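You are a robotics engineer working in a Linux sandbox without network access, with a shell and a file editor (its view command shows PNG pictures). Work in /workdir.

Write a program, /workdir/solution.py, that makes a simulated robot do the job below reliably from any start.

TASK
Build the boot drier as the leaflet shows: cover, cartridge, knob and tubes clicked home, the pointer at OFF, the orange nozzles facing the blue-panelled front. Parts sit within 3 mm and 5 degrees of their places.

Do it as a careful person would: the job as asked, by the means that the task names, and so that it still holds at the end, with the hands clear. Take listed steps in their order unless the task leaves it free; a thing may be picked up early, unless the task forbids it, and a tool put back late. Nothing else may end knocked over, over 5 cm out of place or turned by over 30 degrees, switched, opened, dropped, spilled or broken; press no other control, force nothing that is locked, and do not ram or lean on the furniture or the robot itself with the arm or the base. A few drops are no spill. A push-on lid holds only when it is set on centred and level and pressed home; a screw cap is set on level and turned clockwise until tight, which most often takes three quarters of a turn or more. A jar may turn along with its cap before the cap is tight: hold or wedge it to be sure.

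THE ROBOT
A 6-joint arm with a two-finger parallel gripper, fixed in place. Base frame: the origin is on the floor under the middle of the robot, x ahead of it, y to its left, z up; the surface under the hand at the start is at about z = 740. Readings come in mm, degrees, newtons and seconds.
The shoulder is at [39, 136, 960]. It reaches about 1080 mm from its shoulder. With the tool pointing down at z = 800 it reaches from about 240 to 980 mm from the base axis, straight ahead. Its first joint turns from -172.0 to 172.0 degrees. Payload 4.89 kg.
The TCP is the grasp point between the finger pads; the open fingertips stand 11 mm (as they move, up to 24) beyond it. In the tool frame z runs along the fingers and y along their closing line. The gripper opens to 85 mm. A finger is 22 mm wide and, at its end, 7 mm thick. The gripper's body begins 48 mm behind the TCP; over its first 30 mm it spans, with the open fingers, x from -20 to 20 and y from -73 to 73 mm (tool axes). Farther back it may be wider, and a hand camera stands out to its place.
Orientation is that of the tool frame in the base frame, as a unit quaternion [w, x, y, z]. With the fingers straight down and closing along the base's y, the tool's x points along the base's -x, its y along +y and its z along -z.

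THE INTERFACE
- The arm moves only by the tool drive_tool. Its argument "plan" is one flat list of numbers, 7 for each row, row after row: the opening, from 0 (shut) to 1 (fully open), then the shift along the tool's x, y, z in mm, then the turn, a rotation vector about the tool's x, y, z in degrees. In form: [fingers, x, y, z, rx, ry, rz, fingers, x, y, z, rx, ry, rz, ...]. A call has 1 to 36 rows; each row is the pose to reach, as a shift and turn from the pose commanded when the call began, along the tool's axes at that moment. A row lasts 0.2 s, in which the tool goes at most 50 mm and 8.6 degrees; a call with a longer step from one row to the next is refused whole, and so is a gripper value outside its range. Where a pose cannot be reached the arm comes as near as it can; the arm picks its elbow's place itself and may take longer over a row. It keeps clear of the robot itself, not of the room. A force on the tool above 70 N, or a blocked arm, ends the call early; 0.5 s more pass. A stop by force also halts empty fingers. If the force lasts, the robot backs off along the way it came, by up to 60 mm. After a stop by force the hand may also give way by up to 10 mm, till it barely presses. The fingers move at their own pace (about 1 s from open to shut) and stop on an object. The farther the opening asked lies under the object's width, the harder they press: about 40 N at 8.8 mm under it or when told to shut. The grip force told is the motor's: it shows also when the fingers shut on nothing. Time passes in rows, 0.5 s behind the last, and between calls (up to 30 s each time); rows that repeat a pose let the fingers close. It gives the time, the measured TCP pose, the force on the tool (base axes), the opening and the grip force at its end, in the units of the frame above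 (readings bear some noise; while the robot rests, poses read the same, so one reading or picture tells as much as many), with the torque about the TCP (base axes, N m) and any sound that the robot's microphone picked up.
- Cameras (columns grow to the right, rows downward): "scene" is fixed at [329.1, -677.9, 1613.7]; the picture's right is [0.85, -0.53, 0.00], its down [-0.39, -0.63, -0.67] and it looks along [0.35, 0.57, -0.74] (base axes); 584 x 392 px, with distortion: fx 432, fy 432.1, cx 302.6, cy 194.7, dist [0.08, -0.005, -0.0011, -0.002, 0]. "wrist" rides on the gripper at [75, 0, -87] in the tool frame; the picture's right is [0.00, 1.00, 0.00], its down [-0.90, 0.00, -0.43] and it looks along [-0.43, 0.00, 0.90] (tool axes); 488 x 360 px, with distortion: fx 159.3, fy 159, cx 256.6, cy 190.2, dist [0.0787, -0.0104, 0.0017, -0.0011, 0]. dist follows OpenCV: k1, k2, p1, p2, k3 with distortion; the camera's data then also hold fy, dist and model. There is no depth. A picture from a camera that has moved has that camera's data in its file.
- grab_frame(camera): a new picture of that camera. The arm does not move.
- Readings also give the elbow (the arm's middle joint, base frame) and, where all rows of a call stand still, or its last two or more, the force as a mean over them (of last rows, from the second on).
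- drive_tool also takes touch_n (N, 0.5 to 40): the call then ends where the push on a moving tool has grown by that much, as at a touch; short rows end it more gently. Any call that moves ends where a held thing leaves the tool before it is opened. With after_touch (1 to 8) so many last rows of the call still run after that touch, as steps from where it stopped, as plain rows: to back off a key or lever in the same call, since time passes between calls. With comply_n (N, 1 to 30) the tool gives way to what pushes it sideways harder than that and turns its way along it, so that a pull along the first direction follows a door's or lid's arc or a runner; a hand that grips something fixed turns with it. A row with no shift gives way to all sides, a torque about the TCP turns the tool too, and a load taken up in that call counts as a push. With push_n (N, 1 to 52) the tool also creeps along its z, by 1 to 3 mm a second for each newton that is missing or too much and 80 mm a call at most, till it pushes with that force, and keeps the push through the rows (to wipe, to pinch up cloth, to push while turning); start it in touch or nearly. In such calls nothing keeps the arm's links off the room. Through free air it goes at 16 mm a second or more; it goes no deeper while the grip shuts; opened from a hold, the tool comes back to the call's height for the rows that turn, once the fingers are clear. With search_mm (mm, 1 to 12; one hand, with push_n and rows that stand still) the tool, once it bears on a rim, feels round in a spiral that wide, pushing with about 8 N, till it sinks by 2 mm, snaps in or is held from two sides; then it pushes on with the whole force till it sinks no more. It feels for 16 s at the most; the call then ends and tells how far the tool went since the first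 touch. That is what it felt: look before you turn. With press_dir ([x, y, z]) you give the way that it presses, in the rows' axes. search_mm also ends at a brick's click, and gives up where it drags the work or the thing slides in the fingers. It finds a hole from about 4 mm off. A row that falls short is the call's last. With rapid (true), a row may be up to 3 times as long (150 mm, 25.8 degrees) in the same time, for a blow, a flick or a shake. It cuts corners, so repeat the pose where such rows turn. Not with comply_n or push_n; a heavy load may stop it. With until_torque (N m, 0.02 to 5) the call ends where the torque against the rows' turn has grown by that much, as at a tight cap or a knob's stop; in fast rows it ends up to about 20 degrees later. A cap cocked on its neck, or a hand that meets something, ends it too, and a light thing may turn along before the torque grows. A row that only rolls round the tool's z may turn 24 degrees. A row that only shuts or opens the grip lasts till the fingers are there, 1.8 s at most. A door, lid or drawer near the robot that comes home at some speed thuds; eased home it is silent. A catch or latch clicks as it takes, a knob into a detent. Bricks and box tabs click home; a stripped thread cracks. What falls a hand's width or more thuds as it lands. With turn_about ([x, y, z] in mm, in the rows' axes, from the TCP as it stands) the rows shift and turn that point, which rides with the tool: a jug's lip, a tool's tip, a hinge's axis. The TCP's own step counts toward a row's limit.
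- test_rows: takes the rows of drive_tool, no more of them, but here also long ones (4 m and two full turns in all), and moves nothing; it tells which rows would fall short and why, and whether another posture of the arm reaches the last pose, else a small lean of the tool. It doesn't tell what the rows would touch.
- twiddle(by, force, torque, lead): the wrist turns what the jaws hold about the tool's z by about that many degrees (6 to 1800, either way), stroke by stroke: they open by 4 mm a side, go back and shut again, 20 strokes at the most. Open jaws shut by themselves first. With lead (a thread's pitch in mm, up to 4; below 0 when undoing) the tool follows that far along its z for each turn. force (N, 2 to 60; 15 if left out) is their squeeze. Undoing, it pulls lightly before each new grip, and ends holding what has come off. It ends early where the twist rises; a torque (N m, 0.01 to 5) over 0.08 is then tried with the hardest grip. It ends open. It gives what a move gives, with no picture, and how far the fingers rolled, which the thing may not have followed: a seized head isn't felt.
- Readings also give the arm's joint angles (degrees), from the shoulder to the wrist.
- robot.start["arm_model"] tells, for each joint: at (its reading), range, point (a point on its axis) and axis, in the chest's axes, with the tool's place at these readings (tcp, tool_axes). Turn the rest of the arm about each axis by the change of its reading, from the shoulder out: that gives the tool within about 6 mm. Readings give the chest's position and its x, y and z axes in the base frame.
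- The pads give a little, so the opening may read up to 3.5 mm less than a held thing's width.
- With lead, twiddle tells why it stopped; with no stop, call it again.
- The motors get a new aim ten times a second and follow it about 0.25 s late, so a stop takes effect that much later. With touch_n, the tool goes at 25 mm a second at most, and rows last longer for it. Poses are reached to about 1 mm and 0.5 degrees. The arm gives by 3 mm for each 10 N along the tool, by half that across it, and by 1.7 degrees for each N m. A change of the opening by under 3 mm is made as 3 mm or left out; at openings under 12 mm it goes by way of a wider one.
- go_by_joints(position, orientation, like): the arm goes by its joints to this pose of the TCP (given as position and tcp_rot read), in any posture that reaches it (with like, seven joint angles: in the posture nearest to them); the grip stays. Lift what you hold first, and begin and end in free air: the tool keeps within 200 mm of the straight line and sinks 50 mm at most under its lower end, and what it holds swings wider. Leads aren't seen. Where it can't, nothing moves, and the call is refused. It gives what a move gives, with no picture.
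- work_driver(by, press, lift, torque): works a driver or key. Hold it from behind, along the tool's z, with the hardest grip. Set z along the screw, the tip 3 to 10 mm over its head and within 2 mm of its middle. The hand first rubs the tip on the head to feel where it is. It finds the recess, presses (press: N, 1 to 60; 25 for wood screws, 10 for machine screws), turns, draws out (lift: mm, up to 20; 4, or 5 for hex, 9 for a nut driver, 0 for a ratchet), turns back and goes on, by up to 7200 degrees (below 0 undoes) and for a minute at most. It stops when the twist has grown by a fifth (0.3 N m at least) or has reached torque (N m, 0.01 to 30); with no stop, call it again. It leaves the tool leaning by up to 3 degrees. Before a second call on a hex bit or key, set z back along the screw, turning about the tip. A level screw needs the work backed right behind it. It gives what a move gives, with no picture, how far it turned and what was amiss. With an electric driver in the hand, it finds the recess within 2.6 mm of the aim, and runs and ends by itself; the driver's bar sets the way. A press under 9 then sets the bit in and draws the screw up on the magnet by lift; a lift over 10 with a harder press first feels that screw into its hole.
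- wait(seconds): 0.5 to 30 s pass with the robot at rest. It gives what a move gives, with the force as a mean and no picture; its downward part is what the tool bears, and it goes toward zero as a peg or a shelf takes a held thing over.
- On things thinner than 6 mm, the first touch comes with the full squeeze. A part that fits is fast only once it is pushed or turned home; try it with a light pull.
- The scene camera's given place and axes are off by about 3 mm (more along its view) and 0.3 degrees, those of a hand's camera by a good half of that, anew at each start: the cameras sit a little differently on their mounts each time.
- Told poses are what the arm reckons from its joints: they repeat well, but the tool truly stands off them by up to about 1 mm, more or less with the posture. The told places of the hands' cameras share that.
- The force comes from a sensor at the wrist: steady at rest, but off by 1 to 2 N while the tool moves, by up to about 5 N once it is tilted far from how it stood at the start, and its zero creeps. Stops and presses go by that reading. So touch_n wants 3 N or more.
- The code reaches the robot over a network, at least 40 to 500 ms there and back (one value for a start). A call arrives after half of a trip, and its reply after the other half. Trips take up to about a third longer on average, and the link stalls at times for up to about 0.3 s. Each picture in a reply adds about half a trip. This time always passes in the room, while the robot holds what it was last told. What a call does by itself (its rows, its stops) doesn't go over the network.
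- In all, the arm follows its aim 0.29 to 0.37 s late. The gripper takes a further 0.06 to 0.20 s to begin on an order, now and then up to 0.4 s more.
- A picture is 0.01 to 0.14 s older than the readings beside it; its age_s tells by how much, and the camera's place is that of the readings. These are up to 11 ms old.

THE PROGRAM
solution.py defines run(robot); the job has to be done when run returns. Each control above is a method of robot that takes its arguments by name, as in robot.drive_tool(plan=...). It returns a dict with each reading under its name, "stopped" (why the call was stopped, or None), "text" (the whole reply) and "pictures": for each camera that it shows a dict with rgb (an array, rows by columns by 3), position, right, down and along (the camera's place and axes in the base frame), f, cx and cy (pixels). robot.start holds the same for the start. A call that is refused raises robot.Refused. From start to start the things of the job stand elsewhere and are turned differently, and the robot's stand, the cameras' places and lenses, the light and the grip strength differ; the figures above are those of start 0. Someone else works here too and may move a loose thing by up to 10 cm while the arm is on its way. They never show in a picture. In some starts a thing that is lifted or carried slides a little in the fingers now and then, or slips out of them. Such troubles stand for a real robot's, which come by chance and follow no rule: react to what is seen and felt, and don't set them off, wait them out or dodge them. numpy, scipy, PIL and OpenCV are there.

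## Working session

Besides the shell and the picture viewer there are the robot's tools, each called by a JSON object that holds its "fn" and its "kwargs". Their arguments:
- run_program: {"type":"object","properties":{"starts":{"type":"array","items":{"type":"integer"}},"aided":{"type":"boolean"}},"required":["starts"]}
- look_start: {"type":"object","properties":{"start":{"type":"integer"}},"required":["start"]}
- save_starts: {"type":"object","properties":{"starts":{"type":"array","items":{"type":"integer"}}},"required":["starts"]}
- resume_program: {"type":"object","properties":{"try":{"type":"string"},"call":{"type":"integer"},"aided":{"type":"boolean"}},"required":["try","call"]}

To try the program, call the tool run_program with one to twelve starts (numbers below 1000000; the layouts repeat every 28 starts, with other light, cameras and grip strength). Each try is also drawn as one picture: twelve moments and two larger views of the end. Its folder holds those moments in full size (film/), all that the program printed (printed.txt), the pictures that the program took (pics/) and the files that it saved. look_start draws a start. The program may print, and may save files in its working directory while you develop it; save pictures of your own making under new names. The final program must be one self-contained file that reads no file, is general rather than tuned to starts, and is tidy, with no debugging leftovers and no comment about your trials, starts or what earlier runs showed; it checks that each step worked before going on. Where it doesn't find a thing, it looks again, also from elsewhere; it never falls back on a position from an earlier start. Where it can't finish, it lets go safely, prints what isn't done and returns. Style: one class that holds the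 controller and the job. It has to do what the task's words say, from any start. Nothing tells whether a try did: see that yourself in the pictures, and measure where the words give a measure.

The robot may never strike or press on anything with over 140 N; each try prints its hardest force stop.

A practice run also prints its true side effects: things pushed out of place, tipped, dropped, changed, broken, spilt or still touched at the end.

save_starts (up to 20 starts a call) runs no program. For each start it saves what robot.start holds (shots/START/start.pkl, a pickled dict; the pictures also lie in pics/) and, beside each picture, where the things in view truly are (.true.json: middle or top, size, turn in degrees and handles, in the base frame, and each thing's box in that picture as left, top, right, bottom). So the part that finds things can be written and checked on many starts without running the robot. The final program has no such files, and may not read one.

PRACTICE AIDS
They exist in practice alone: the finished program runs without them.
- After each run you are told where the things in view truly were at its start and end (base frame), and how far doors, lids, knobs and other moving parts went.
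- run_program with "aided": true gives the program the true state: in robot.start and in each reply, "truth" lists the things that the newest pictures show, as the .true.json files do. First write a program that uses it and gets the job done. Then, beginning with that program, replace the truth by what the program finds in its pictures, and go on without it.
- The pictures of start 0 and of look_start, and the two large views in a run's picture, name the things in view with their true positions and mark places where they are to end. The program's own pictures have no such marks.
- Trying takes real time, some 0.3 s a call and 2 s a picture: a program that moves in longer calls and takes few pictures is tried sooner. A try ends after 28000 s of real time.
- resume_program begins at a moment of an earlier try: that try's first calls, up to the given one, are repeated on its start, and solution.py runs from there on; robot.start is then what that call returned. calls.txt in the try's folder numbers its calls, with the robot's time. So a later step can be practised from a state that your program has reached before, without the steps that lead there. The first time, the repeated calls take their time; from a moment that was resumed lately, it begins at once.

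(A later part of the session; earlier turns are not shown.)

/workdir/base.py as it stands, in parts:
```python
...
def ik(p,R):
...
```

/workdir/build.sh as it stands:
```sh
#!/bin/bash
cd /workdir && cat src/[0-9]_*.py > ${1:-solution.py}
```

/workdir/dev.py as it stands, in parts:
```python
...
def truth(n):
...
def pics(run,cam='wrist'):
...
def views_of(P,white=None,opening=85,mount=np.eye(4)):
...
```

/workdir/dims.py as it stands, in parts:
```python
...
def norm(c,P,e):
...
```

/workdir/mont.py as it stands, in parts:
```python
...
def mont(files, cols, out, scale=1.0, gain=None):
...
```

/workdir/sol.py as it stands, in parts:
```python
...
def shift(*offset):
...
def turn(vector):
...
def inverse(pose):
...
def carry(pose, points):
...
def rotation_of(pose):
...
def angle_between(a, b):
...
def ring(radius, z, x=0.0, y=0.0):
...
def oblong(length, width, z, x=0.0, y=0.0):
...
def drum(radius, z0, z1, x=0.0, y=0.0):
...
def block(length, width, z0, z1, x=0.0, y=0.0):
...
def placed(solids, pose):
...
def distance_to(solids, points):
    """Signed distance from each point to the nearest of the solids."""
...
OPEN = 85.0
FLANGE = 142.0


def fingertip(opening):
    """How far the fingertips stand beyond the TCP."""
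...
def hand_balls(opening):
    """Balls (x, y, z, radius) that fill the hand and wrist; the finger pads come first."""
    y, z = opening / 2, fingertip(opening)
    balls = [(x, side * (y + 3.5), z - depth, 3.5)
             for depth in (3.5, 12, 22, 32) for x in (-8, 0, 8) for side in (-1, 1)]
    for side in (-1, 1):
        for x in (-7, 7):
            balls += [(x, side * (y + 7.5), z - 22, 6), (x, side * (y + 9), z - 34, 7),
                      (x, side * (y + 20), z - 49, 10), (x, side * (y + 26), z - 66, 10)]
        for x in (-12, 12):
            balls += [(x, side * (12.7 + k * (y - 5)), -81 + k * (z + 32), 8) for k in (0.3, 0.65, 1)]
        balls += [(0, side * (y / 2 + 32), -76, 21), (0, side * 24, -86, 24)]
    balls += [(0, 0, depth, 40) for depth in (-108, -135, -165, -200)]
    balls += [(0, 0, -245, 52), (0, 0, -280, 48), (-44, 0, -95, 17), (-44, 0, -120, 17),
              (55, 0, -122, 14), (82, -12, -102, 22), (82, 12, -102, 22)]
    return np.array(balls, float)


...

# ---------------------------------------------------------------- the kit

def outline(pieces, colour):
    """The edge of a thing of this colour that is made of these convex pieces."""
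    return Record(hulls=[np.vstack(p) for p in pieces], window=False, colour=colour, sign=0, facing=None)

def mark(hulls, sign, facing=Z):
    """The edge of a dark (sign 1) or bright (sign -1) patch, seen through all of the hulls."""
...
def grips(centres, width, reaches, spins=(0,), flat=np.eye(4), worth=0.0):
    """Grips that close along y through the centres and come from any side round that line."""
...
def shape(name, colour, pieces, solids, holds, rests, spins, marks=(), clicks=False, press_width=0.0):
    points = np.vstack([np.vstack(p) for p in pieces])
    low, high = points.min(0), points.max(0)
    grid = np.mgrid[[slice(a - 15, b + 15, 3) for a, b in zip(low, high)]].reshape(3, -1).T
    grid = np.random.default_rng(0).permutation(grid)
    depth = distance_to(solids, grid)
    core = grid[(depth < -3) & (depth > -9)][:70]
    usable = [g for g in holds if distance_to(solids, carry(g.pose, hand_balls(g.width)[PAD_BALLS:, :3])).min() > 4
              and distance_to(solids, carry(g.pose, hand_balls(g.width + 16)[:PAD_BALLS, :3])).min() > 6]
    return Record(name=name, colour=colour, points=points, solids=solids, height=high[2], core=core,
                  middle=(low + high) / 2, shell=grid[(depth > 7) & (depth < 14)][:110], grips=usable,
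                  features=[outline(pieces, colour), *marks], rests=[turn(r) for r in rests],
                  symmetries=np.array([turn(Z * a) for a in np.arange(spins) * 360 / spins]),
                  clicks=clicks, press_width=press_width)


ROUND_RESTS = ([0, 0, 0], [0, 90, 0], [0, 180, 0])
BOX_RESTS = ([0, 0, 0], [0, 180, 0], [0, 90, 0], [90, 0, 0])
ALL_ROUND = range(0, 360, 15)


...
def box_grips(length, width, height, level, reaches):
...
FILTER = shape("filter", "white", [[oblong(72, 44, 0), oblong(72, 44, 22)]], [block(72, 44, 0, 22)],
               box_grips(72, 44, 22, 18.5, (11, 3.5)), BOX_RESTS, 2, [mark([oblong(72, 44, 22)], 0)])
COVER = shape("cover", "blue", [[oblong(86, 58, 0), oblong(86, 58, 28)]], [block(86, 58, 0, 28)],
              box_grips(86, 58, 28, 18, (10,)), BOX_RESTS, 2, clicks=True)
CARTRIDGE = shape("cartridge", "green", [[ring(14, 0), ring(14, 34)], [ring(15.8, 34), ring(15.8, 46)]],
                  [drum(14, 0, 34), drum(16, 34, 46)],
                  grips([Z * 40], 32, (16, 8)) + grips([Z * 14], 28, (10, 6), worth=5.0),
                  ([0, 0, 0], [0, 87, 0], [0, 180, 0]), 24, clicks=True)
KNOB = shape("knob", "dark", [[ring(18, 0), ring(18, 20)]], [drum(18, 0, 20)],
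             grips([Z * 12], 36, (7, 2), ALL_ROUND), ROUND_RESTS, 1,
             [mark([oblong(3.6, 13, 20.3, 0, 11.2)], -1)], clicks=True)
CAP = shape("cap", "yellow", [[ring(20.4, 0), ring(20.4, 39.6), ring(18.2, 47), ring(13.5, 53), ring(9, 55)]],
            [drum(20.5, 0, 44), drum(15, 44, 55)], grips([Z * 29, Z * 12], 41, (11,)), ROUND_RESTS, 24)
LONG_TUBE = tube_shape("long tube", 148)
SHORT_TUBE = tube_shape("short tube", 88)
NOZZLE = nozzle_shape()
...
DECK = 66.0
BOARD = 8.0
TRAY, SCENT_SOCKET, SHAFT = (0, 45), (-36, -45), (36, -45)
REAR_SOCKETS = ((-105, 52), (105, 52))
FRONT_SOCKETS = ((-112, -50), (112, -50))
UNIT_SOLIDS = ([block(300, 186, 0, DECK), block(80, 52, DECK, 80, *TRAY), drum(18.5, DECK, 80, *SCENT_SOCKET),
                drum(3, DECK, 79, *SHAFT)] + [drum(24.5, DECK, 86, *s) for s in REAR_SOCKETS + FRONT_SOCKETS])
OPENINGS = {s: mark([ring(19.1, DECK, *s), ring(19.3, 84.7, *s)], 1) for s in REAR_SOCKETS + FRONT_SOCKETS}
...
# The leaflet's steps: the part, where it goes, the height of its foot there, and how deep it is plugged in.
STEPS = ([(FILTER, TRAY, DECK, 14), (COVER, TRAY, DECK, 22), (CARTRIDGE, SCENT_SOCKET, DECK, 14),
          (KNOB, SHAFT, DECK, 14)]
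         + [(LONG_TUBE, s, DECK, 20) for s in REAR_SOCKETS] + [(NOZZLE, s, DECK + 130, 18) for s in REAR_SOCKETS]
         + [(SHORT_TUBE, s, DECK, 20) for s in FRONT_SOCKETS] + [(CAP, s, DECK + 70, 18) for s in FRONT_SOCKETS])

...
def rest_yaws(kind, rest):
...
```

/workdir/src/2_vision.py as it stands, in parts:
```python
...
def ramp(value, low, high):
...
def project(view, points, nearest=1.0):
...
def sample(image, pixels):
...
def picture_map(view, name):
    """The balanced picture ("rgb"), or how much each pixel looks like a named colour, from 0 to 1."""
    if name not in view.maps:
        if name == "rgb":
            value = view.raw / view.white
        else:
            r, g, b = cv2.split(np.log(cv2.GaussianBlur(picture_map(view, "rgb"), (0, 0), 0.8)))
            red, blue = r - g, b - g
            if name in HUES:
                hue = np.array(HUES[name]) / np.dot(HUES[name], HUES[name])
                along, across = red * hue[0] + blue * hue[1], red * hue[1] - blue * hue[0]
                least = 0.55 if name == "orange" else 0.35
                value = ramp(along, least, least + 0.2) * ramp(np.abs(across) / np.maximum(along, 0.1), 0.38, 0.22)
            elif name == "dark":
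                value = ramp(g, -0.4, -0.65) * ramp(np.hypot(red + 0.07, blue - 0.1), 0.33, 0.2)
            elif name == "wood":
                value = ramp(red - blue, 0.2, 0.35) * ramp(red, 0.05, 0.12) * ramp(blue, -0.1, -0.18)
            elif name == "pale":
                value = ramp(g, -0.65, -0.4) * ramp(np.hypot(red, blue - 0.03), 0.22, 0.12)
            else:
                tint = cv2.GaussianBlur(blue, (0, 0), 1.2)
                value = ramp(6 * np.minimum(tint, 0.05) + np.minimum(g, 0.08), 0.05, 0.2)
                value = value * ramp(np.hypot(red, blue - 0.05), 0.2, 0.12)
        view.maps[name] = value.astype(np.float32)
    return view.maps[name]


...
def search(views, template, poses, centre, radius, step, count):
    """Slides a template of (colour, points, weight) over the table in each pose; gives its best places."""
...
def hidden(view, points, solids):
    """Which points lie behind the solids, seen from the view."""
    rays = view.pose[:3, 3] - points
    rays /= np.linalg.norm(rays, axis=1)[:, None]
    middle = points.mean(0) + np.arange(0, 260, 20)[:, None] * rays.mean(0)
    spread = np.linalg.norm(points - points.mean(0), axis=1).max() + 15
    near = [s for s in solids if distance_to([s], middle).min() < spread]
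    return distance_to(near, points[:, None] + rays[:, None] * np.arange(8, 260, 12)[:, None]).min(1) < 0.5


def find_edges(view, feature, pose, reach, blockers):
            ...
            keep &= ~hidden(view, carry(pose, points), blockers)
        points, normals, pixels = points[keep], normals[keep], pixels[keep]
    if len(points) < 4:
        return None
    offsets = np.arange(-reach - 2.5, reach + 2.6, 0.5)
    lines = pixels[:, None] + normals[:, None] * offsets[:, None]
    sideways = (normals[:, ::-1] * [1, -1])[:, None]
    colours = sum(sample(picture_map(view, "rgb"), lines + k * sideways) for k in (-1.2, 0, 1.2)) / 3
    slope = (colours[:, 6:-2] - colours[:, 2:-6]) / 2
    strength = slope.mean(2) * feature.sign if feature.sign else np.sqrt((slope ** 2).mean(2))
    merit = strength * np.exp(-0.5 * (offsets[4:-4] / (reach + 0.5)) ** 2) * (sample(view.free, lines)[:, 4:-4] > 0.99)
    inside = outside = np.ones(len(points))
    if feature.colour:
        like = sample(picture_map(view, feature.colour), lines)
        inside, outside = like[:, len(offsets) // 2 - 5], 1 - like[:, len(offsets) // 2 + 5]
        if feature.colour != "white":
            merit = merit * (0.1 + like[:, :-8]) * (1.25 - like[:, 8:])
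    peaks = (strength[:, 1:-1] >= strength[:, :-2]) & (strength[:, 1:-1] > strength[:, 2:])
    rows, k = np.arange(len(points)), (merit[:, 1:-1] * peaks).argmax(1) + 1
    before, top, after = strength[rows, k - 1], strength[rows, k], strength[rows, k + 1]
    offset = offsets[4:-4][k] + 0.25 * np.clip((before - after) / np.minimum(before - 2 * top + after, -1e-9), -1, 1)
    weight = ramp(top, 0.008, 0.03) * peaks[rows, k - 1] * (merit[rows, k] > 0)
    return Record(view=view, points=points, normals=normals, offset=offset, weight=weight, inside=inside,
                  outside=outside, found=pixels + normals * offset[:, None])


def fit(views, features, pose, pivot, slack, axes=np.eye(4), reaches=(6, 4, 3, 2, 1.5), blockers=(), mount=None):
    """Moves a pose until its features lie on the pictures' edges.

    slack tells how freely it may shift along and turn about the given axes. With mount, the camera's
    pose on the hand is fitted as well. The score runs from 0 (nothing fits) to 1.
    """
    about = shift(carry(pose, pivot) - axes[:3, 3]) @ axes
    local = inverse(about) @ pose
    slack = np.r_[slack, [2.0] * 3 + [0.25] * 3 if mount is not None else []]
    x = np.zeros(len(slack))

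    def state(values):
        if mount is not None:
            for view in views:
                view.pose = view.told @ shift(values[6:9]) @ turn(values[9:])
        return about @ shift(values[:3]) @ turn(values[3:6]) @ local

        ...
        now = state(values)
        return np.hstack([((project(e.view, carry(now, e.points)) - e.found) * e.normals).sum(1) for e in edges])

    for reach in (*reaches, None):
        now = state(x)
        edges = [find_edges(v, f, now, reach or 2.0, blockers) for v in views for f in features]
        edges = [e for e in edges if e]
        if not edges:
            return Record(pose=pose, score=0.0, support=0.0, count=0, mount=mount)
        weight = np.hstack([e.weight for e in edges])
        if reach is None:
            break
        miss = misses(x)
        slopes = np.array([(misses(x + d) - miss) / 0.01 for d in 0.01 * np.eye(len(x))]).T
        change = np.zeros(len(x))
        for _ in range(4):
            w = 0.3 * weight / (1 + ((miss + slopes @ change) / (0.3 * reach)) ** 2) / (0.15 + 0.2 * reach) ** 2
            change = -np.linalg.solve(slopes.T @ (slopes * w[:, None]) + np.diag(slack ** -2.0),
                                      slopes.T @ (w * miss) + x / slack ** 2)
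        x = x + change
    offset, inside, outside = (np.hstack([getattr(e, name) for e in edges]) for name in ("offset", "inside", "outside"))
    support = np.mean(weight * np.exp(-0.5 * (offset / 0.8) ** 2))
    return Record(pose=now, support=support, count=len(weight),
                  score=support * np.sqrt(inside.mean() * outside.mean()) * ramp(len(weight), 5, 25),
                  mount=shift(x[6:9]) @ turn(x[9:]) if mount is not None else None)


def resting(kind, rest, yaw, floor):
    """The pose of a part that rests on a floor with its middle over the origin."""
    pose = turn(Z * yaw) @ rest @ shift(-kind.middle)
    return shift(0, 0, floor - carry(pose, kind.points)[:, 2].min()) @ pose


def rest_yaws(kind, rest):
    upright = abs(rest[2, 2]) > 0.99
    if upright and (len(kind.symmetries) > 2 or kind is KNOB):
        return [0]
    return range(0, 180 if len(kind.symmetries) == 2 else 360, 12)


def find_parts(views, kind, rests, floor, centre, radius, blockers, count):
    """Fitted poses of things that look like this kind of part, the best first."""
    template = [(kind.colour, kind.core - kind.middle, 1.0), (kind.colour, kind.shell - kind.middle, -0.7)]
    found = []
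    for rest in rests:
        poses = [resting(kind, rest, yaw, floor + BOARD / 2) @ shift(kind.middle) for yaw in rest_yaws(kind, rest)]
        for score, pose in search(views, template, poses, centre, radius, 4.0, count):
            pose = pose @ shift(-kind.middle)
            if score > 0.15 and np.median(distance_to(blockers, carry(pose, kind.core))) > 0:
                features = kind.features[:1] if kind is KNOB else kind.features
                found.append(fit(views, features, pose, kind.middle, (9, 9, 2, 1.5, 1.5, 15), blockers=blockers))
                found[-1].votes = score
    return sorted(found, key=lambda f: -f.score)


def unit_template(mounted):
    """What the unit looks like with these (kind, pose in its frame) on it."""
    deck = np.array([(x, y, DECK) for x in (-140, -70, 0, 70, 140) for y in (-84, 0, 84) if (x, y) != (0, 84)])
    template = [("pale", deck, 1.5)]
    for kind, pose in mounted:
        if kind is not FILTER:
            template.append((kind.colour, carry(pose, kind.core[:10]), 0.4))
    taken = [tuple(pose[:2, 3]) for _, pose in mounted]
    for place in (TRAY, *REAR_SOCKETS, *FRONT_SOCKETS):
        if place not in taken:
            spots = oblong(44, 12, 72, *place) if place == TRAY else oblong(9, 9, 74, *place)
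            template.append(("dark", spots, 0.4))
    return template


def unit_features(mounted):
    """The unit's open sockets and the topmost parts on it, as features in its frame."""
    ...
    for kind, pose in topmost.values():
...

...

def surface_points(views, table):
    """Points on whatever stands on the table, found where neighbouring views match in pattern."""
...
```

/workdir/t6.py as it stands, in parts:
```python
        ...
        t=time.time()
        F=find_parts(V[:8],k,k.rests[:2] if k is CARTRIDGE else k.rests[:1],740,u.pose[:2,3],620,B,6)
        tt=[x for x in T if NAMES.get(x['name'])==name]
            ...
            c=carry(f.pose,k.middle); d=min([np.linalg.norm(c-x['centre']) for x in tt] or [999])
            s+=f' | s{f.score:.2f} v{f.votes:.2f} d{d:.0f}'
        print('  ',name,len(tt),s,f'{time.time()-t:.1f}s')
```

```bash
cd /workdir; python - <<'E'
s=open('src/1_shapes.py').read()
s=s.replace('''KNOB = shape("knob", "dark", [[ring(18, 0), ring(18, 20)]], [drum(18, 0, 20)],
             grips([Z * 12], 36, (7, 2), ALL_ROUND), ROUND_RESTS, 1,
             [mark([oblong(3.6, 13, 20.3, 0, 11.2)], -1)], clicks=True)''','''KNOB = shape("knob", "dark", [[ring(17.8, 0), ring(17.8, 18.8)]], [drum(18, 0, 20)],
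             grips([Z * 11], 36, (7, 2), ALL_ROUND), ROUND_RESTS, 1,
             [mark([oblong(3.3, 15.5, 20.4, 0, 9.75)], -1)], clicks=True)''')
s=s.replace('''box_grips(86, 58, 28, 18, (10,)), BOX_RESTS, 2, clicks=True)''','''box_grips(86, 58, 28, 18, (10,)), BOX_RESTS, 2,
              [mark([oblong(3.5, 38, 28, x)], 1) for x in (-30, 0, 30)], clicks=True)''')
s=s.replace("balls += [(0, 0, depth, 40) for depth in (-108, -135, -165, -200)]","balls += [(0, 0, depth, 40) for depth in (-100, -135, -165, -200)] + [(0, 0, -74, 24)]")
s=s.replace("FLANGE = 142.0\n","")
s=s.replace('''STEPS = ([(FILTER, TRAY, DECK, 14), (COVER, TRAY, DECK, 22), (CARTRIDGE, SCENT_SOCKET, DECK, 14),
          (KNOB, SHAFT, DECK, 14)]
         + [(LONG_TUBE, s, DECK, 20) for s in REAR_SOCKETS] + [(NOZZLE, s, DECK + 130, 18) for s in REAR_SOCKETS]
         + [(SHORT_TUBE, s, DECK, 20) for s in FRONT_SOCKETS] + [(CAP, s, DECK + 70, 18) for s in FRONT_SOCKETS])''',
'''STEPS = [Record(kind=kind, pose=shift(*place, foot), depth=depth) for kind, places, foot, depth in (
    (FILTER, [TRAY], DECK, 14), (COVER, [TRAY], DECK, 22), (CARTRIDGE, [SCENT_SOCKET], DECK, 14),
    (KNOB, [SHAFT], DECK, 14), (LONG_TUBE, REAR_SOCKETS, DECK, 20), (NOZZLE, REAR_SOCKETS, DECK + 130, 18),
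    (SHORT_TUBE, FRONT_SOCKETS, DECK, 20), (CAP, FRONT_SOCKETS, DECK + 70, 18)) for place in places]''')
s=s.replace('''    return Record(name=name, colour=colour,''','''    presses = [shift(0, 0, high[2]) @ turn(Z * spin) @ turn(Y * (180 + lean))
               @ shift(10 * np.sign(lean), 0, -fingertip(press_width))
               for spin in ALL_ROUND for lean in (0, 10, -10, 20, -20, 30, -30)]
    return Record(name=name, colour=colour,''')
s=s.replace("clicks=clicks, press_width=press_width)","clicks=clicks, presses=np.array(presses), press_width=press_width)")
s=s.replace('''ALL_ROUND = range(0, 360, 15)
''','')
s=s.replace('''# ---------------------------------------------------------------- the kit
''','''# ---------------------------------------------------------------- the kit

ALL_ROUND = range(0, 360, 15)

''')
open('src/1_shapes.py','w').write(s)

s=open('src/2_vision.py').read()
s=s.replace('''    slope = (colours[:, 6:-2] - colours[:, 2:-6]) / 2
''','''    blur = max(0.9 * (reach - 2), 0.01)
    colours = ndimage.gaussian_filter1d(colours, blur, axis=1, mode="nearest")
    slope = (colours[:, 6:-2] - colours[:, 2:-6]) * (0.5 + 0.15 * blur)
''')
s=s.replace("[:, None]).min(1) < 0.5","[:, None]).min(1) < -1")
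s=s.replace("return Record(view=view, points=points,","return Record(view=view, feature=feature, points=points,")
s=s.replace("return Record(pose=pose, score=0.0, support=0.0, count=0, mount=mount)","return Record(pose=pose, score=0.0, marks=0.0, count=0, mount=mount)")
s=s.replace("[2.0] * 3 + [0.25] * 3","[2, 2, 3, 0.25, 0.25, 0.25]")
a=s.index("    offset, inside, outside = (np.hstack"); b=s.index("def resting(")
s=s[:a]+'''    offset, inside, outside = (np.hstack([getattr(e, name) for e in edges]) for name in ("offset", "inside", "outside"))
    support = weight * np.exp(-0.5 * (offset / 0.8) ** 2)
    marked = np.hstack([[e.feature.window] * len(e.weight) for e in edges])
    return Record(pose=now, count=len(weight), marks=support[marked].mean() - 0.4 if marked.any() else 0.0,
                  score=support.mean() * np.sqrt(inside.mean() * outside.mean()) * ramp(len(weight), 5, 25),
                  mount=shift(x[6:9]) @ turn(x[9:]) if mount is not None else None)


def point_knob(views, pose):
    """The knob's pose, turned so that its pointer lies on the brightest spoke of its top."""
    angles = np.arange(0, 360, 3)
    spokes = np.array([carry(pose @ turn(Z * a), [(0, r, 20.4) for r in (6, 9, 12, 15)]) for a in angles])
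    brightness = np.zeros(len(angles))
    for view in views:
        pixels = project(view, spokes)
        seen = sample(view.free, pixels) * sample(picture_map(view, "rgb"), pixels).mean(2)
        brightness += np.median(seen, axis=1) / np.linalg.norm(view.pose[:3, 3] - pose[:3, 3]) ** 2
    return pose @ turn(Z * angles[brightness.argmax()])


def fit_part(views, kind, pose, pivot, slack, **options):
    if kind is KNOB:
        pose = point_knob(views, fit(views, kind.features[:1], pose, pivot, slack, **options).pose)
        options["reaches"] = (3, 2, 1.5)
    return fit(views, kind.features, pose, pivot, slack, **options)


def levelled(kind, pose):
    """The nearest pose in which the part could rest on a level floor."""
    spins = [turn(Z * a) for a in ALL_ROUND] if kind is KNOB else kind.symmetries
    up = max((pose[:3, :3] @ (rest @ spin)[2, :3] for rest in kind.rests for spin in spins), key=lambda u: u[2])
    axis = np.cross(up, Z)
    middle = carry(pose, kind.middle)
    return shift(middle) @ turn(axis / (np.linalg.norm(axis) + 1e-9) * angle_between(up, Z)) @ shift(-middle) @ pose


def refit_part(views, kind, pose, blockers, freedom=4.0):
    """The best fit near a pose: resting level or, where that clearly fits better, tilted or end for end."""
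    fits = []
    flips = [np.eye(4)] + [shift(kind.middle) @ turn(Y * 180) @ shift(-kind.middle)] * (kind is not NOZZLE)
    for doubt, flip in zip((0.0, 0.02), flips):
        level = fit_part(views, kind, levelled(kind, pose @ flip), kind.middle,
                         (freedom, freedom, freedom / 2, 0.05, 0.05, 2 * freedom), blockers=blockers)
        tilted = fit_part(views, kind, pose @ flip, kind.middle, (freedom,) * 3 + (2 * freedom,) * 3, blockers=blockers)
        fits += [(level.score + 0.4 * level.marks - doubt, level), (tilted.score + 0.4 * tilted.marks - doubt - 0.07, tilted)]
    return max(fits, key=lambda f: f[0])[1]


'''+s[b:]
a=s.index("                features = kind.features[:1] if kind is KNOB"); b=s.index("def unit_template(")
s=s[:a]+'''                seen = refit_part(views, kind, pose, blockers, 8.0)
                seen.merit = seen.score * score * (1.0 if rest is kind.rests[0] else 0.92)
                if np.median(distance_to(blockers, carry(seen.pose, kind.core))) > 0:
                    found.append(seen)
    return sorted(found, key=lambda f: -f.merit)


'''+s[b:]
s=s.replace('''"""What the unit looks like with these (kind, pose in its frame) on it."""''','''"""What the unit looks like once these steps are done."""''')
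s=s.replace('''    for kind, pose in mounted:
        if kind is not FILTER:
            template.append((kind.colour, carry(pose, kind.core[:10]), 0.4))
    taken = [tuple(pose[:2, 3]) for _, pose in mounted]
''','''    template += [(s.kind.colour, carry(s.pose, s.kind.core[:10]), 0.4) for s in done if s.kind is not FILTER]
    taken = [tuple(s.pose[:2, 3]) for s in done]
''')
a=s.index("def unit_features("); b=s.index("def surface_points(")
s=s[:a]+'''def unit_features(done):
    """The unit's open sockets and the parts that are fixed on it, as features in its frame."""
    topmost = {tuple(s.pose[:2, 3]): s for s in done}
    features = [feature for place, feature in OPENINGS.items() if place not in topmost]
    for step in topmost.values():
        if step.kind not in (FILTER, KNOB, NOZZLE):
            features += [Record(**{**vars(f), "hulls": [carry(step.pose, h) for h in f.hulls]})
                         for f in step.kind.features]
    return features


def find_unit(views, done, table, centre, radius, blockers=()):
    poses = [shift(0, 0, table) @ turn(Z * yaw) for yaw in range(0, 360, 5)]
    fits = [fit(views, unit_features(done), pose, Z * DECK, (9, 9, 0.01, 0.01, 0.01, 5), reaches=(8, 6, 4, 3, 2),
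                blockers=blockers) for _, pose in search(views, unit_template(done), poses, centre, radius, 5.0, 3)]
    return max(fits, key=lambda f: f.score)


'''+s[b:]
s=s.replace("def unit_template(mounted):","def unit_template(done):")
s=s.replace("if step.kind not in (FILTER, KNOB, NOZZLE):",'if step.kind.name not in ("filter", "knob", "nozzle"):')
s+='''

def find_leaflet(points, table):
    """The slab of a leaflet (420 x 297, leaning back by 30 degrees) that runs through most of the points."""
    best = np.zeros((0, 3))
    for yaw in range(0, 360, 2):
        frame = shift(0, 0, table) @ turn(Z * yaw) @ turn(Y * 30)
        local = carry(inverse(frame), points)
        counts, ends = np.histogram(local[:, 0], np.arange(-1500, 1500, 5))
        local = local[np.abs(local[:, 0] - ends[np.convolve(counts, [1, 1], "valid").argmax() + 1]) < 6]
        if len(local) > len(best):
            best, pose = local, frame
    if len(best) < 250:
        return []
    best = best[np.abs(best[:, 1] - np.median(best[:, 1])) < 300]
    left, right = np.percentile(best[:, 1], (0.5, 99.5))
    foot = np.median(best[:, 0]) * np.tan(np.radians(30))
    return placed([block(30, max(840 - (right - left), 424), foot, foot + 305, np.median(best[:, 0]) + 13,
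                         (left + right) / 2)], pose)
'''
open('src/2_vision.py','w').write(s)
E
cat > src/3_arm.py <<'E'


# ---------------------------------------------------------------- the arm

SHOULDER = np.array([60.0, 0.0, 960.0])
UPPER_ARM, FOREARM, SIDESTEP, WRIST, HAND = 425.0, 392.0, 134.0, 100.0, 242.0
DOWN = turn(Y * 180)
ARM_RADII = [52] * 4 + [48] * 3


def joints_for(tools):
    """Rows of swing, shoulder, elbow and the hand's pitch, lean and roll (radians); NaN where out of reach."""
    tools = np.reshape(tools, (-1, 4, 4))
    x, y, z = (tools[:, :3, 3] - HAND * tools[:, :3, 2] - SHOULDER).T
    swing = np.arctan2(y, x) - np.arcsin(SIDESTEP / np.maximum(np.hypot(x, y), SIDESTEP))
    m = Rotation.from_rotvec(-swing[:, None] * Z).as_matrix() @ tools[:, :3, :3] @ DOWN[:3, :3]
    pitch, roll = np.arctan2(m[:, 0, 2], m[:, 2, 2]), np.arctan2(m[:, 1, 0], m[:, 1, 1])
    lean = -np.arcsin(np.clip(m[:, 1, 2], -1, 1))
    out, up = x * np.cos(swing) + y * np.sin(swing) - WRIST * np.cos(pitch), z + WRIST * np.sin(pitch)
    elbow = np.arccos(np.clip((out ** 2 + up ** 2 - UPPER_ARM ** 2 - FOREARM ** 2) / (2 * UPPER_ARM * FOREARM), -1, 1))
    shoulder = np.arctan2(out, up) - np.arctan2(FOREARM * np.sin(elbow), UPPER_ARM + FOREARM * np.cos(elbow))
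    return np.c_[swing, shoulder, elbow, pitch, lean, roll]


def joint_margin(joints):
    """How far (degrees) the joints are from the ends of the ranges that the job keeps to."""
    degrees = np.degrees(joints)
    return np.minimum(degrees - (-160, -60, 12, -75, -65, -173), (160, 108, 158, 60, 65, 173) - degrees).min(1)


def arm_points(joints):
    """The middle of the wrist, then the centres of balls that fill the wrist's first link and the forearm."""
    swing, shoulder, elbow, pitch = joints[:, :4].T
    ahead = np.c_[np.cos(swing), np.sin(swing), 0 * swing]
    left = np.cross(Z, ahead)

    def link(angle):
        return np.sin(angle)[:, None] * ahead + np.cos(angle)[:, None] * Z

    forearm, wrist = link(shoulder + elbow), link(pitch + np.pi / 2)
    end = SHOULDER + UPPER_ARM * link(shoulder) + FOREARM * forearm
    return np.stack([end + SIDESTEP * left + WRIST * wrist, end + SIDESTEP * left - 15 * wrist, end + 65 * left,
                     end - 5 * left] + [end - back * forearm for back in (70, 150, 230)], axis=1)


def tools_at(joints):
    tools = np.tile(np.eye(4), (len(joints), 1, 1))
    tools[:, :3, :3] = (Rotation.from_rotvec(joints[:, :1] * Z)
                        * Rotation.from_euler("YXZ", joints[:, 3:])).as_matrix() @ DOWN[:3, :3]
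    tools[:, :3, 3] = arm_points(joints)[:, 0] + HAND * tools[:, :3, 2]
    return tools


def straight(start, goal, step):
    """Poses along the straight line from one pose to another, at most step apart."""
    way, twist = goal[:3, 3] - start[:3, 3], rotation_of(inverse(start) @ goal)
    count = int(max(np.linalg.norm(way) / step, np.linalg.norm(twist) / min(step, 6))) + 1
    return np.array([shift(way * k / count) @ start @ turn(twist * k / count) for k in range(1, count + 1)])


def swinging(start, goal):
    """Poses from one pose to another as the joints turn evenly."""
    first, last = joints_for([start, goal])
    probe = tools_at(np.linspace(first, last, 21))
    steps = inverse(probe[:-1]) @ probe[1:]
    count = int(20 * max(np.linalg.norm(steps[:, :3, 3], axis=1).max() / 40,
                         np.linalg.norm(rotation_of(steps), axis=1).max() / 7)) + 1
    return tools_at(np.linspace(first, last, count + 1)[1:])


def raised(pose, level, way):
    """The pose drawn back along a way up to a level, and in towards the shoulder as far as reach demands."""
    pose = shift(way * (level - pose[2, 3]) / max(way[2], 0.5)) @ pose
    inward = (SHOULDER - pose[:3, 3]) * (1, 1, 0)
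    choices = np.array([shift(inward * share) @ pose for share in np.arange(0, 0.5, 0.01)])
    return choices[np.argmax(joints_for(choices)[:, 2] > np.radians(14))]


def hand_down(position, yaw, lean=0.0):
    return shift(position) @ turn(Z * yaw) @ DOWN @ turn(Y * lean)
E
./build.sh sol.py; cat > t11.py <<'E'
from sol import *
import base
T=np.array([hand_down((600,-200,900),20,-15),hand_down((800,100,800),-100,30)])
J=joints_for(T); print(np.degrees(J)); print([base.ik(t[:3,3],t[:3,:3]) for t in T]); print(np.abs(tools_at(J)-T).max(), joint_margin(J))
k=COVER
for p in k.presses[:5]:
    print(np.round(carry(p,[[x,0,fingertip(0)] for x in (-11,11)]),1).tolist())
E
python t11.py; sed -i 's/v{f.votes:.2f}/m{f.merit:.2f}/; s/find_parts(V\[:8\],k,k.rests\[:2\] if k is CARTRIDGE else k.rests\[:1\],740,u.pose\[:2,3\],620,B,6)/find_parts(V[:8],k,k.rests[:2] if k is CARTRIDGE else k.rests[:1],740,u.pose[:2,3],620,B,5)/; s/d{d:.0f}/d{d:.0f} t{angle_between(f.pose[:3,2],Z):.0f}/' t6.py; python t6.py 0 14
```

```text
[[-39.36691522  15.18780631 114.42338707  -7.77454573  12.86768517
   58.48887949]
 [-12.26395573  45.32769834  83.71835942   1.30652884  29.97418277
  -87.38626233]]
[array([-39.36691522,  15.18780631, 114.42338707,  -7.77454573,
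        12.86768517,  58.48887949]), array([-12.26395573,  45.32769834,  83.71835942,   1.30652884,
        29.97418277, -87.38626233])]
1.1368683772161603e-13 [43.57661293 35.02581723]
[[11.0, 0.0, 28.0], [-11.0, 0.0, 28.0]]
[[1.0, 0.0, 27.8], [-20.7, 0.0, 31.6]]
[[20.7, 0.0, 31.6], [-1.0, 0.0, 27.8]]
[[0.9, 0.0, 27.7], [-19.7, 0.0, 35.2]]
[[19.7, 0.0, 35.2], [-0.9, 0.0, 27.7]]
0 unit [ 0.81427005 -1.15245555] 0.1584725997921339 0.59 0.6
   cal [ 0.95  0.12 -0.51] 0.82 [ 0.14  0.29 -2.77] [-0.13  0.19  0.04] 0.3
   filter 1  | s0.69 m0.46 d1 t0 | s0.39 m0.23 d510 t42 | s0.36 m0.22 d525 t59 | s0.35 m0.20 d339 t57 1.1s
   cover 1  | s0.84 m0.61 d1 t0 | s0.45 m0.22 d30 t0 | s0.29 m0.11 d18 t180 | s0.21 m0.08 d461 t180 1.3s
   cartridge 1  | s0.74 m0.57 d3 t87 | s0.34 m0.25 d7 t24 | s0.37 m0.18 d20 t161 | s0.38 m0.17 d872 t87 1.4s
   knob 1  | s0.78 m0.62 d2 t0 | s0.55 m0.38 d225 t180 | s0.56 m0.37 d527 t180 | s0.52 m0.33 d236 t180 1.1s
   cap 2  | s0.81 m0.65 d1 t0 | s0.78 m0.64 d1 t0 | s0.22 m0.09 d16 t180 | s0.19 m0.04 d21 t11 0.8s
   long tube 2  | s0.74 m0.52 d1 t0 | s0.71 m0.50 d1 t0 | s0.35 m0.18 d74 t180 | s0.37 m0.18 d74 t180 1.2s
   short tube 2  | s0.73 m0.54 d1 t0 | s0.73 m0.53 d1 t0 | s0.63 m0.42 d74 t180 | s0.56 m0.40 d73 t180 1.0s
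   nozzle 2  | s0.74 m0.53 d2 t0 | s0.67 m0.50 d1 t0 | s0.57 m0.29 d12 t0 | s0.35 m0.17 d35 t0 0.8s
14 unit [-3.2360061  0.5887404] 0.4467103187085115 0.53 0.5
   cal [-0.87 -0.83  0.16] 0.8 [0.08 2.77 3.47] [ 0.05  0.22 -0.09] 0.2
   filter 1  | s0.27 m0.15 d1049 t0 | s0.24 m0.13 d1033 t0 | s0.21 m0.11 d265 t180 | s0.16 m0.09 d487 t180 0.8s
   cover 1  | s0.86 m0.62 d2 t0 | s0.44 m0.21 d30 t0 | s0.39 m0.17 d30 t0 | s0.39 m0.15 d18 t180 1.1s
   cartridge 1  | s0.69 m0.56 d4 t4 | s0.44 m0.22 d814 t169 | s0.42 m0.21 d822 t87 | s0.40 m0.21 d858 t87 1.3s
   knob 1  | s0.74 m0.57 d3 t0 | s0.57 m0.41 d223 t180 | s0.47 m0.34 d617 t37 | s0.43 m0.28 d667 t142 1.0s
   cap 2  | s0.78 m0.64 d1 t0 | s0.70 m0.52 d2 t0 | s0.69 m0.26 d2 t0 | s0.24 m0.08 d23 t180 0.9s
   long tube 2  | s0.64 m0.47 d2 t0 | s0.68 m0.45 d1 t0 | s0.32 m0.16 d73 t180 | s0.29 m0.16 d75 t180 1.2s
   short tube 2  | s0.65 m0.48 d2 t0 | s0.66 m0.46 d1 t0 | s0.55 m0.37 d74 t180 | s0.52 m0.36 d75 t180 1.0s
   nozzle 2  | s0.74 m0.54 d2 t2 | s0.69 m0.51 d2 t0 | s0.37 m0.18 d18 t0 | s0.28 m0.12 d33 t0 0.9s
```

```bash
cd /workdir; cat > t12.py <<'E'
import time,sys
from sol import *; from dev import *; from mont import mont
out=[]
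for n in (0,3,12,14,20,22,23,26):
    T=truth(n); P=pics(f'010_start{n}')
    V=views_of(P[1:12])
    u=find_unit(V[:8],[],740,(550,0),520)
    u=fit(V,unit_features([]),u.pose,Z*DECK,(5,5,3,.01,.01,3),mount=np.eye(4),reaches=(4,3,2,1.5,1.5),blockers=())
    t=[x for x in T if x['name']=='air filter'][0]; c=np.array(t['centre']); k=FILTER
    template = [(k.colour, k.core - k.middle, 1.0), (k.colour, k.shell - k.middle, -0.7)]
    poses = [resting(k, k.rests[0], yaw, 744) @ shift(k.middle) for yaw in rest_yaws(k, k.rests[0])]
    S=search(V[:8],template,poses,u.pose[:2,3],620,4.,30)
    r=[(i,round(s,2),round(np.linalg.norm(p[:2,3]-c[:2]))) for i,(s,p) in enumerate(S) if np.linalg.norm(p[:2,3]-c[:2])<20]
    f=refit_part(V[:8],k,S[r[0][0]][1]@shift(-k.middle),placed(UNIT_SOLIDS,u.pose),8)
    print(n,t['tilt'],r,round(S[0][0],2),round(f.score,2),np.round(carry(f.pose,k.middle)-c,1))
    vs=sorted([v for v in V[:8] if sample(v.free,project(v,[c]))[0]>0],key=lambda v:np.linalg.norm(v.pose[:3,3]-c))
    for v in vs[:2]:
        x,y=project(v,c).astype(int)
        for I in (np.clip(picture_map(v,'rgb')[...,::-1]*190,0,255).astype(np.uint8),cv2.cvtColor((picture_map(v,'white')*255).astype(np.uint8),8)):
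            out.append(cv2.resize(cv2.getRectSubPix(I,(70,70),(float(x),float(y))),None,fx=3,fy=3))
mont(out,8,'tmp/m.png')
E
python t12.py
```

```text
0 0 [(0, np.float32(0.67), 8)] 0.67 0.69 [ 0.3  0.2 -0.9]
3 0 [(0, np.float32(0.73), 5)] 0.73 0.73 [ 1.  -0.3 -0.7]
12 0 [(1, np.float32(0.6), 6)] 0.61 0.72 [ 0.1 -2.1 -2. ]
14 0 [(5, np.float32(0.53), 11)] 0.57 0.54 [-2.  -0.  -0.8]
20 0 [(0, np.float32(0.6), 9)] 0.6 0.67 [-2.2 -1.4  0.7]
22 0 [(0, np.float32(0.71), 3)] 0.71 0.74 [-0.6 -0.7 -0.9]
23 7 [(0, np.float32(0.72), 8)] 0.72 0.48 [0.3 2.3 0. ]
26 13 [(1, np.float32(0.62), 6)] 0.62 0.67 [ 0.1 -0.6 -0.3]
```

View /workdir/tmp/m.png

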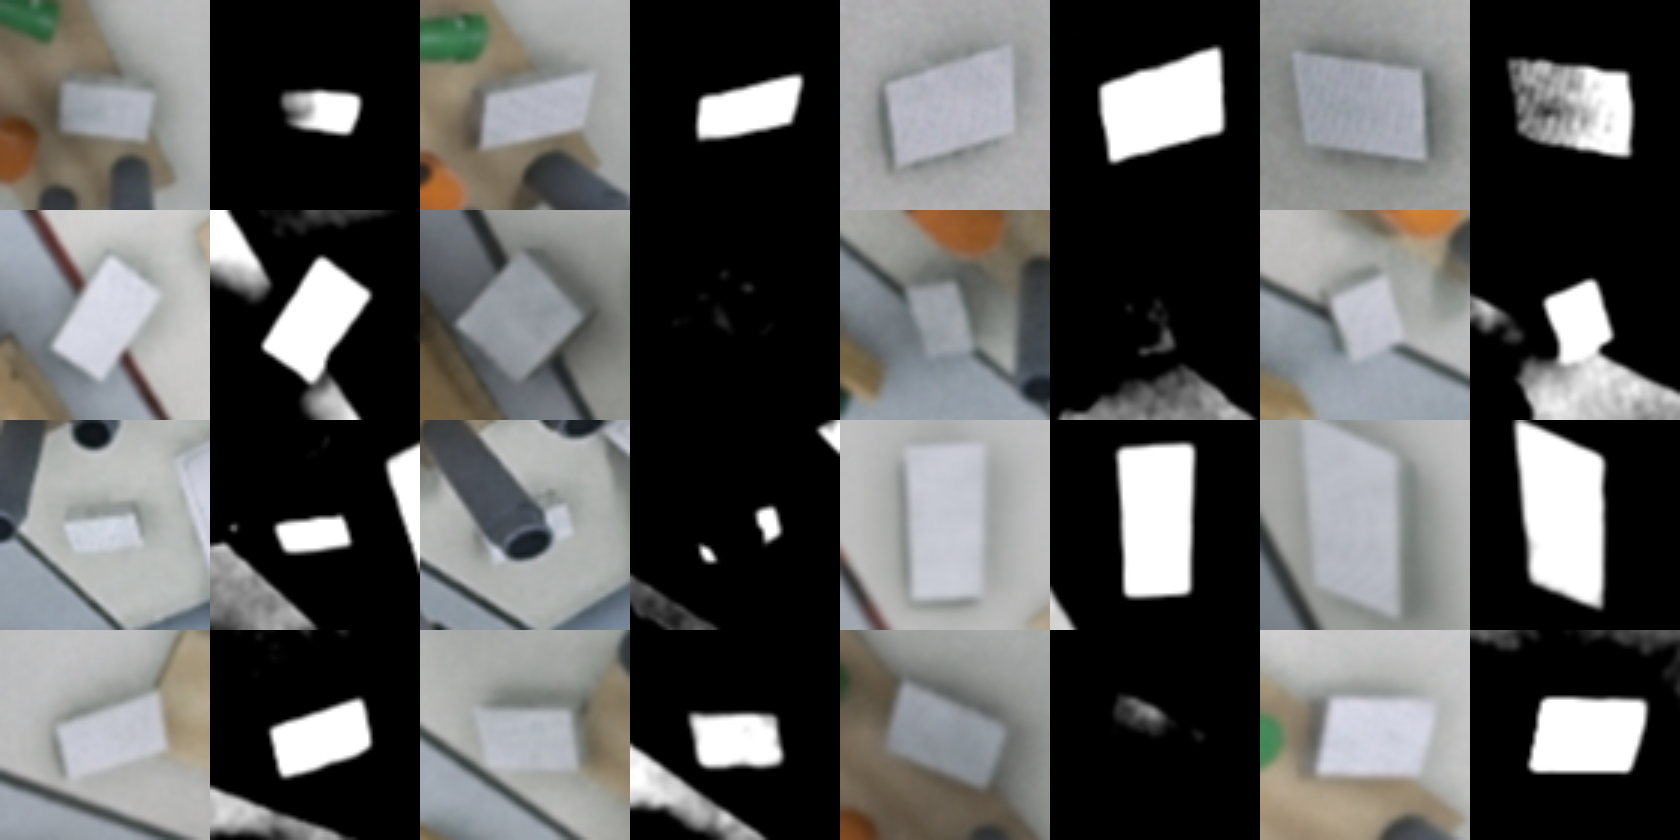

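```bash
cd /workdir; cat > t13.py <<'E'
from sol import *; from dev import *
np.set_printoptions(precision=3,suppress=True,linewidth=150)
for n in (0,3,12,14,20,22,23,26):
    T=truth(n); P=pics(f'010_start{n}'); V=views_of(P[1:9])
    t=[x for x in T if x['name']=='air filter'][0]; c=np.array(t['centre']); pose=shift(c)@turn(Z*t['yaw'])
    top=carry(pose,[(x,y,11) for x in range(-24,25,6) for y in range(-12,13,6)])
    rg=carry(pose,np.vstack([oblong(100,w,11) for w in (0,30,70)]+[oblong(l,72,11) for l in (0,30,60)]))
    A=[];B=[]
    for v in V:
        if sample(v.free,project(v,top)).min()<1: continue
        L=np.log(cv2.GaussianBlur(picture_map(v,'rgb').astype(np.float32),(0,0),1.5)); M=np.dstack([L[...,0]-L[...,1],L[...,2]-L[...,1],L[...,1]])
        a=sample(M,project(v,top)); A.append(np.r_[np.median(a,0),a[:,:2].std(0)])
        b=sample(M,project(v,rg)); b=b[(np.abs(b[:,:2]).max(1)<.12)&(b[:,2]>-.5)]
        if len(b): B.append(b)
    A=np.array(A); B=np.vstack(B)
    print(n,'top red',np.percentile(A[:,0],(0,50,100)),'blue',np.percentile(A[:,1],(0,50,100)),'g',np.percentile(A[:,2],(0,50,100)),'sd',np.median(A[:,3:],0))
    print('   ring red',np.percentile(B[:,0],(10,50,90)),'blue',np.percentile(B[:,1],(10,50,90)),'g',np.percentile(B[:,2],(10,50,90)))
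E
python t13.py
```

```text
0 top red [-0.027 -0.015 -0.008] blue [0.046 0.05  0.051] g [-0.075 -0.006  0.083] sd [0.004 0.005]
   ring red [-0.025 -0.011  0.032] blue [-0.096 -0.024 -0.009] g [-0.43  -0.248 -0.093]
3 top red [-0.026 -0.008 -0.004] blue [0.046 0.049 0.052] g [-0.142 -0.033  0.073] sd [0.004 0.003]
   ring red [-0.023 -0.004  0.006] blue [-0.025 -0.006  0.003] g [-0.299 -0.13   0.008]
12 top red [-0.043 -0.024 -0.016] blue [0.039 0.048 0.05 ] g [-0.2   -0.02   0.141] sd [0.003 0.003]
   ring red [-0.061 -0.038 -0.012] blue [-0.024 -0.01   0.057] g [-0.466 -0.286 -0.005]
14 top red [-0.036 -0.017 -0.012] blue [0.04  0.049 0.053] g [-0.194 -0.058  0.011] sd [0.004 0.008]
   ring red [-0.07  -0.047 -0.015] blue [-0.025  0.044  0.064] g [-0.416 -0.282 -0.139]
20 top red [-0.096 -0.024 -0.017] blue [0.05  0.053 0.126] g [-0.821  0.004  0.094] sd [0.002 0.006]
   ring red [-0.027 -0.016 -0.009] blue [-0.014 -0.004  0.01 ] g [-0.279 -0.086 -0.027]
22 top red [-0.027 -0.011 -0.008] blue [0.037 0.04  0.041] g [-0.103  0.065  0.17 ] sd [0.001 0.001]
   ring red [-0.027 -0.007  0.   ] blue [-0.028 -0.013 -0.003] g [-0.319 -0.068  0.063]
23 top red [-0.018 -0.008 -0.004] blue [0.041 0.044 0.047] g [-0.008  0.061  0.109] sd [0.003 0.005]
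   ring red [-0.038 -0.014  0.007] blue [-0.038 -0.005  0.05 ] g [-0.369 -0.11  -0.002]
26 top red [-0.046 -0.02  -0.014] blue [0.04  0.051 0.056] g [-0.264  0.048  0.096] sd [0.003 0.002]
   ring red [-0.036 -0.023 -0.007] blue [-0.047 -0.024 -0.011] g [-0.432 -0.314 -0.026]
```

```bash
cd /workdir; python - <<'E'
s=open('src/2_vision.py').read()
a=s.index("                tint = cv2.GaussianBlur(blue"); b=s.index("        view.maps[name] = value")
s=s[:a]+'''                value = (ramp(cv2.GaussianBlur(blue, (0, 0), 1.2), 0.01, 0.03) * ramp(g, -0.5, -0.12)
                         * ramp(np.hypot(red, blue - 0.05), 0.14, 0.08))
'''+s[b:]
s=s.replace('''    if feature.colour:
        like = sample(picture_map(view, feature.colour), lines)
        inside, outside = like[:, len(offsets) // 2 - 5], 1 - like[:, len(offsets) // 2 + 5]
        if feature.colour != "white":
            merit = merit * (0.1 + like[:, :-8]) * (1.25 - like[:, 8:])
''','''    if feature.colour not in (None, "white"):
        like = sample(picture_map(view, feature.colour), lines)
        inside, outside = like[:, len(offsets) // 2 - 5], 1 - like[:, len(offsets) // 2 + 5]
        merit = merit * (0.1 + like[:, :-8]) * (1.25 - like[:, 8:])
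''')
a=s.index("def find_parts("); b=s.index("        for score, pose in search(views, template, poses")
s=s[:a]+'''def part_template(kind, rest):
    """Where a resting part shows its colour and where not; only its upper face tells a white part from the table."""
    core, shell = kind.core - kind.middle, kind.shell - kind.middle
    if kind.colour == "white":
        up = rest[2, :3]
        top = ((kind.points - kind.middle) @ up).max()
        core, shell = (points + np.outer(top - points @ up, up) for points in (core, shell))
        shell = shell[distance_to(kind.solids, shell + kind.middle) > 6]
    return [(kind.colour, core, 1.0), (kind.colour, shell, -0.7)]


def find_parts(views, kind, rests, floor, centre, radius, blockers, count):
    """Fitted poses of things that look like this kind of part, the best first."""
    found = []
    for rest in rests:
        template = part_template(kind, rest)
        poses = [resting(kind, rest, yaw, floor + BOARD / 2) @ shift(kind.middle) for yaw in rest_yaws(kind, rest)]
'''+s[b:]
open('src/2_vision.py','w').write(s)
E
./build.sh sol.py; cat > t12.py <<'E'
import time,sys
from sol import *; from dev import *; from mont import mont
for n in (0,3,12,14,20,22,23,26):
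    T=truth(n); P=pics(f'010_start{n}')
    V=views_of(P[1:12])
    u=find_unit(V[:8],[],740,(550,0),520)
    u=fit(V,unit_features([]),u.pose,Z*DECK,(5,5,3,.01,.01,3),mount=np.eye(4),reaches=(4,3,2,1.5,1.5),blockers=())
    t=[x for x in T if x['name']=='air filter'][0]; c=np.array(t['centre']); k=FILTER
    F=find_parts(V[:8],k,k.rests[:1],740,u.pose[:2,3],620,placed(UNIT_SOLIDS,u.pose),10)
    print(n,t['tilt'],[f"s{f.score:.2f} v{f.merit/max(f.score,.01):.2f} d{np.linalg.norm(carry(f.pose,k.middle)-c):.0f} t{angle_between(f.pose[:3,2],Z):.0f}" for f in F[:4]])
E
python t12.py
```

```text
0 0 ['s0.86 v0.96 d1 t0', 's0.57 v0.72 d815 t27', 's0.47 v0.77 d789 t16', 's0.37 v0.71 d861 t23']
3 0 ['s0.85 v0.98 d1 t0', 's0.59 v0.77 d849 t139', 's0.61 v0.73 d880 t27', 's0.38 v0.77 d931 t17']
12 0 ['s0.85 v0.87 d3 t0', 's0.58 v0.71 d1007 t18', 's0.50 v0.79 d982 t12', 's0.37 v0.74 d1055 t0']
14 0 ['s0.70 v0.74 d2 t0', 's0.33 v0.75 d1044 t6', 's0.37 v0.66 d931 t0', 's0.34 v0.63 d1036 t0']
20 0 ['s0.82 v0.85 d3 t0', 's0.56 v0.65 d871 t20', 's0.48 v0.69 d843 t23', 's0.39 v0.74 d933 t0']
22 0 ['s0.84 v0.96 d1 t0', 's0.50 v0.74 d954 t17', 's0.52 v0.71 d982 t22', 's0.31 v0.79 d1034 t159']
23 7 ['s0.70 v0.89 d4 t7', 's0.46 v0.68 d1137 t23', 's0.43 v0.72 d1070 t0', 's0.48 v0.60 d970 t30']
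26 13 ['s0.80 v0.94 d1 t14', 's0.45 v0.73 d753 t24', 's0.49 v0.65 d780 t27', 's0.31 v0.79 d867 t0']
```

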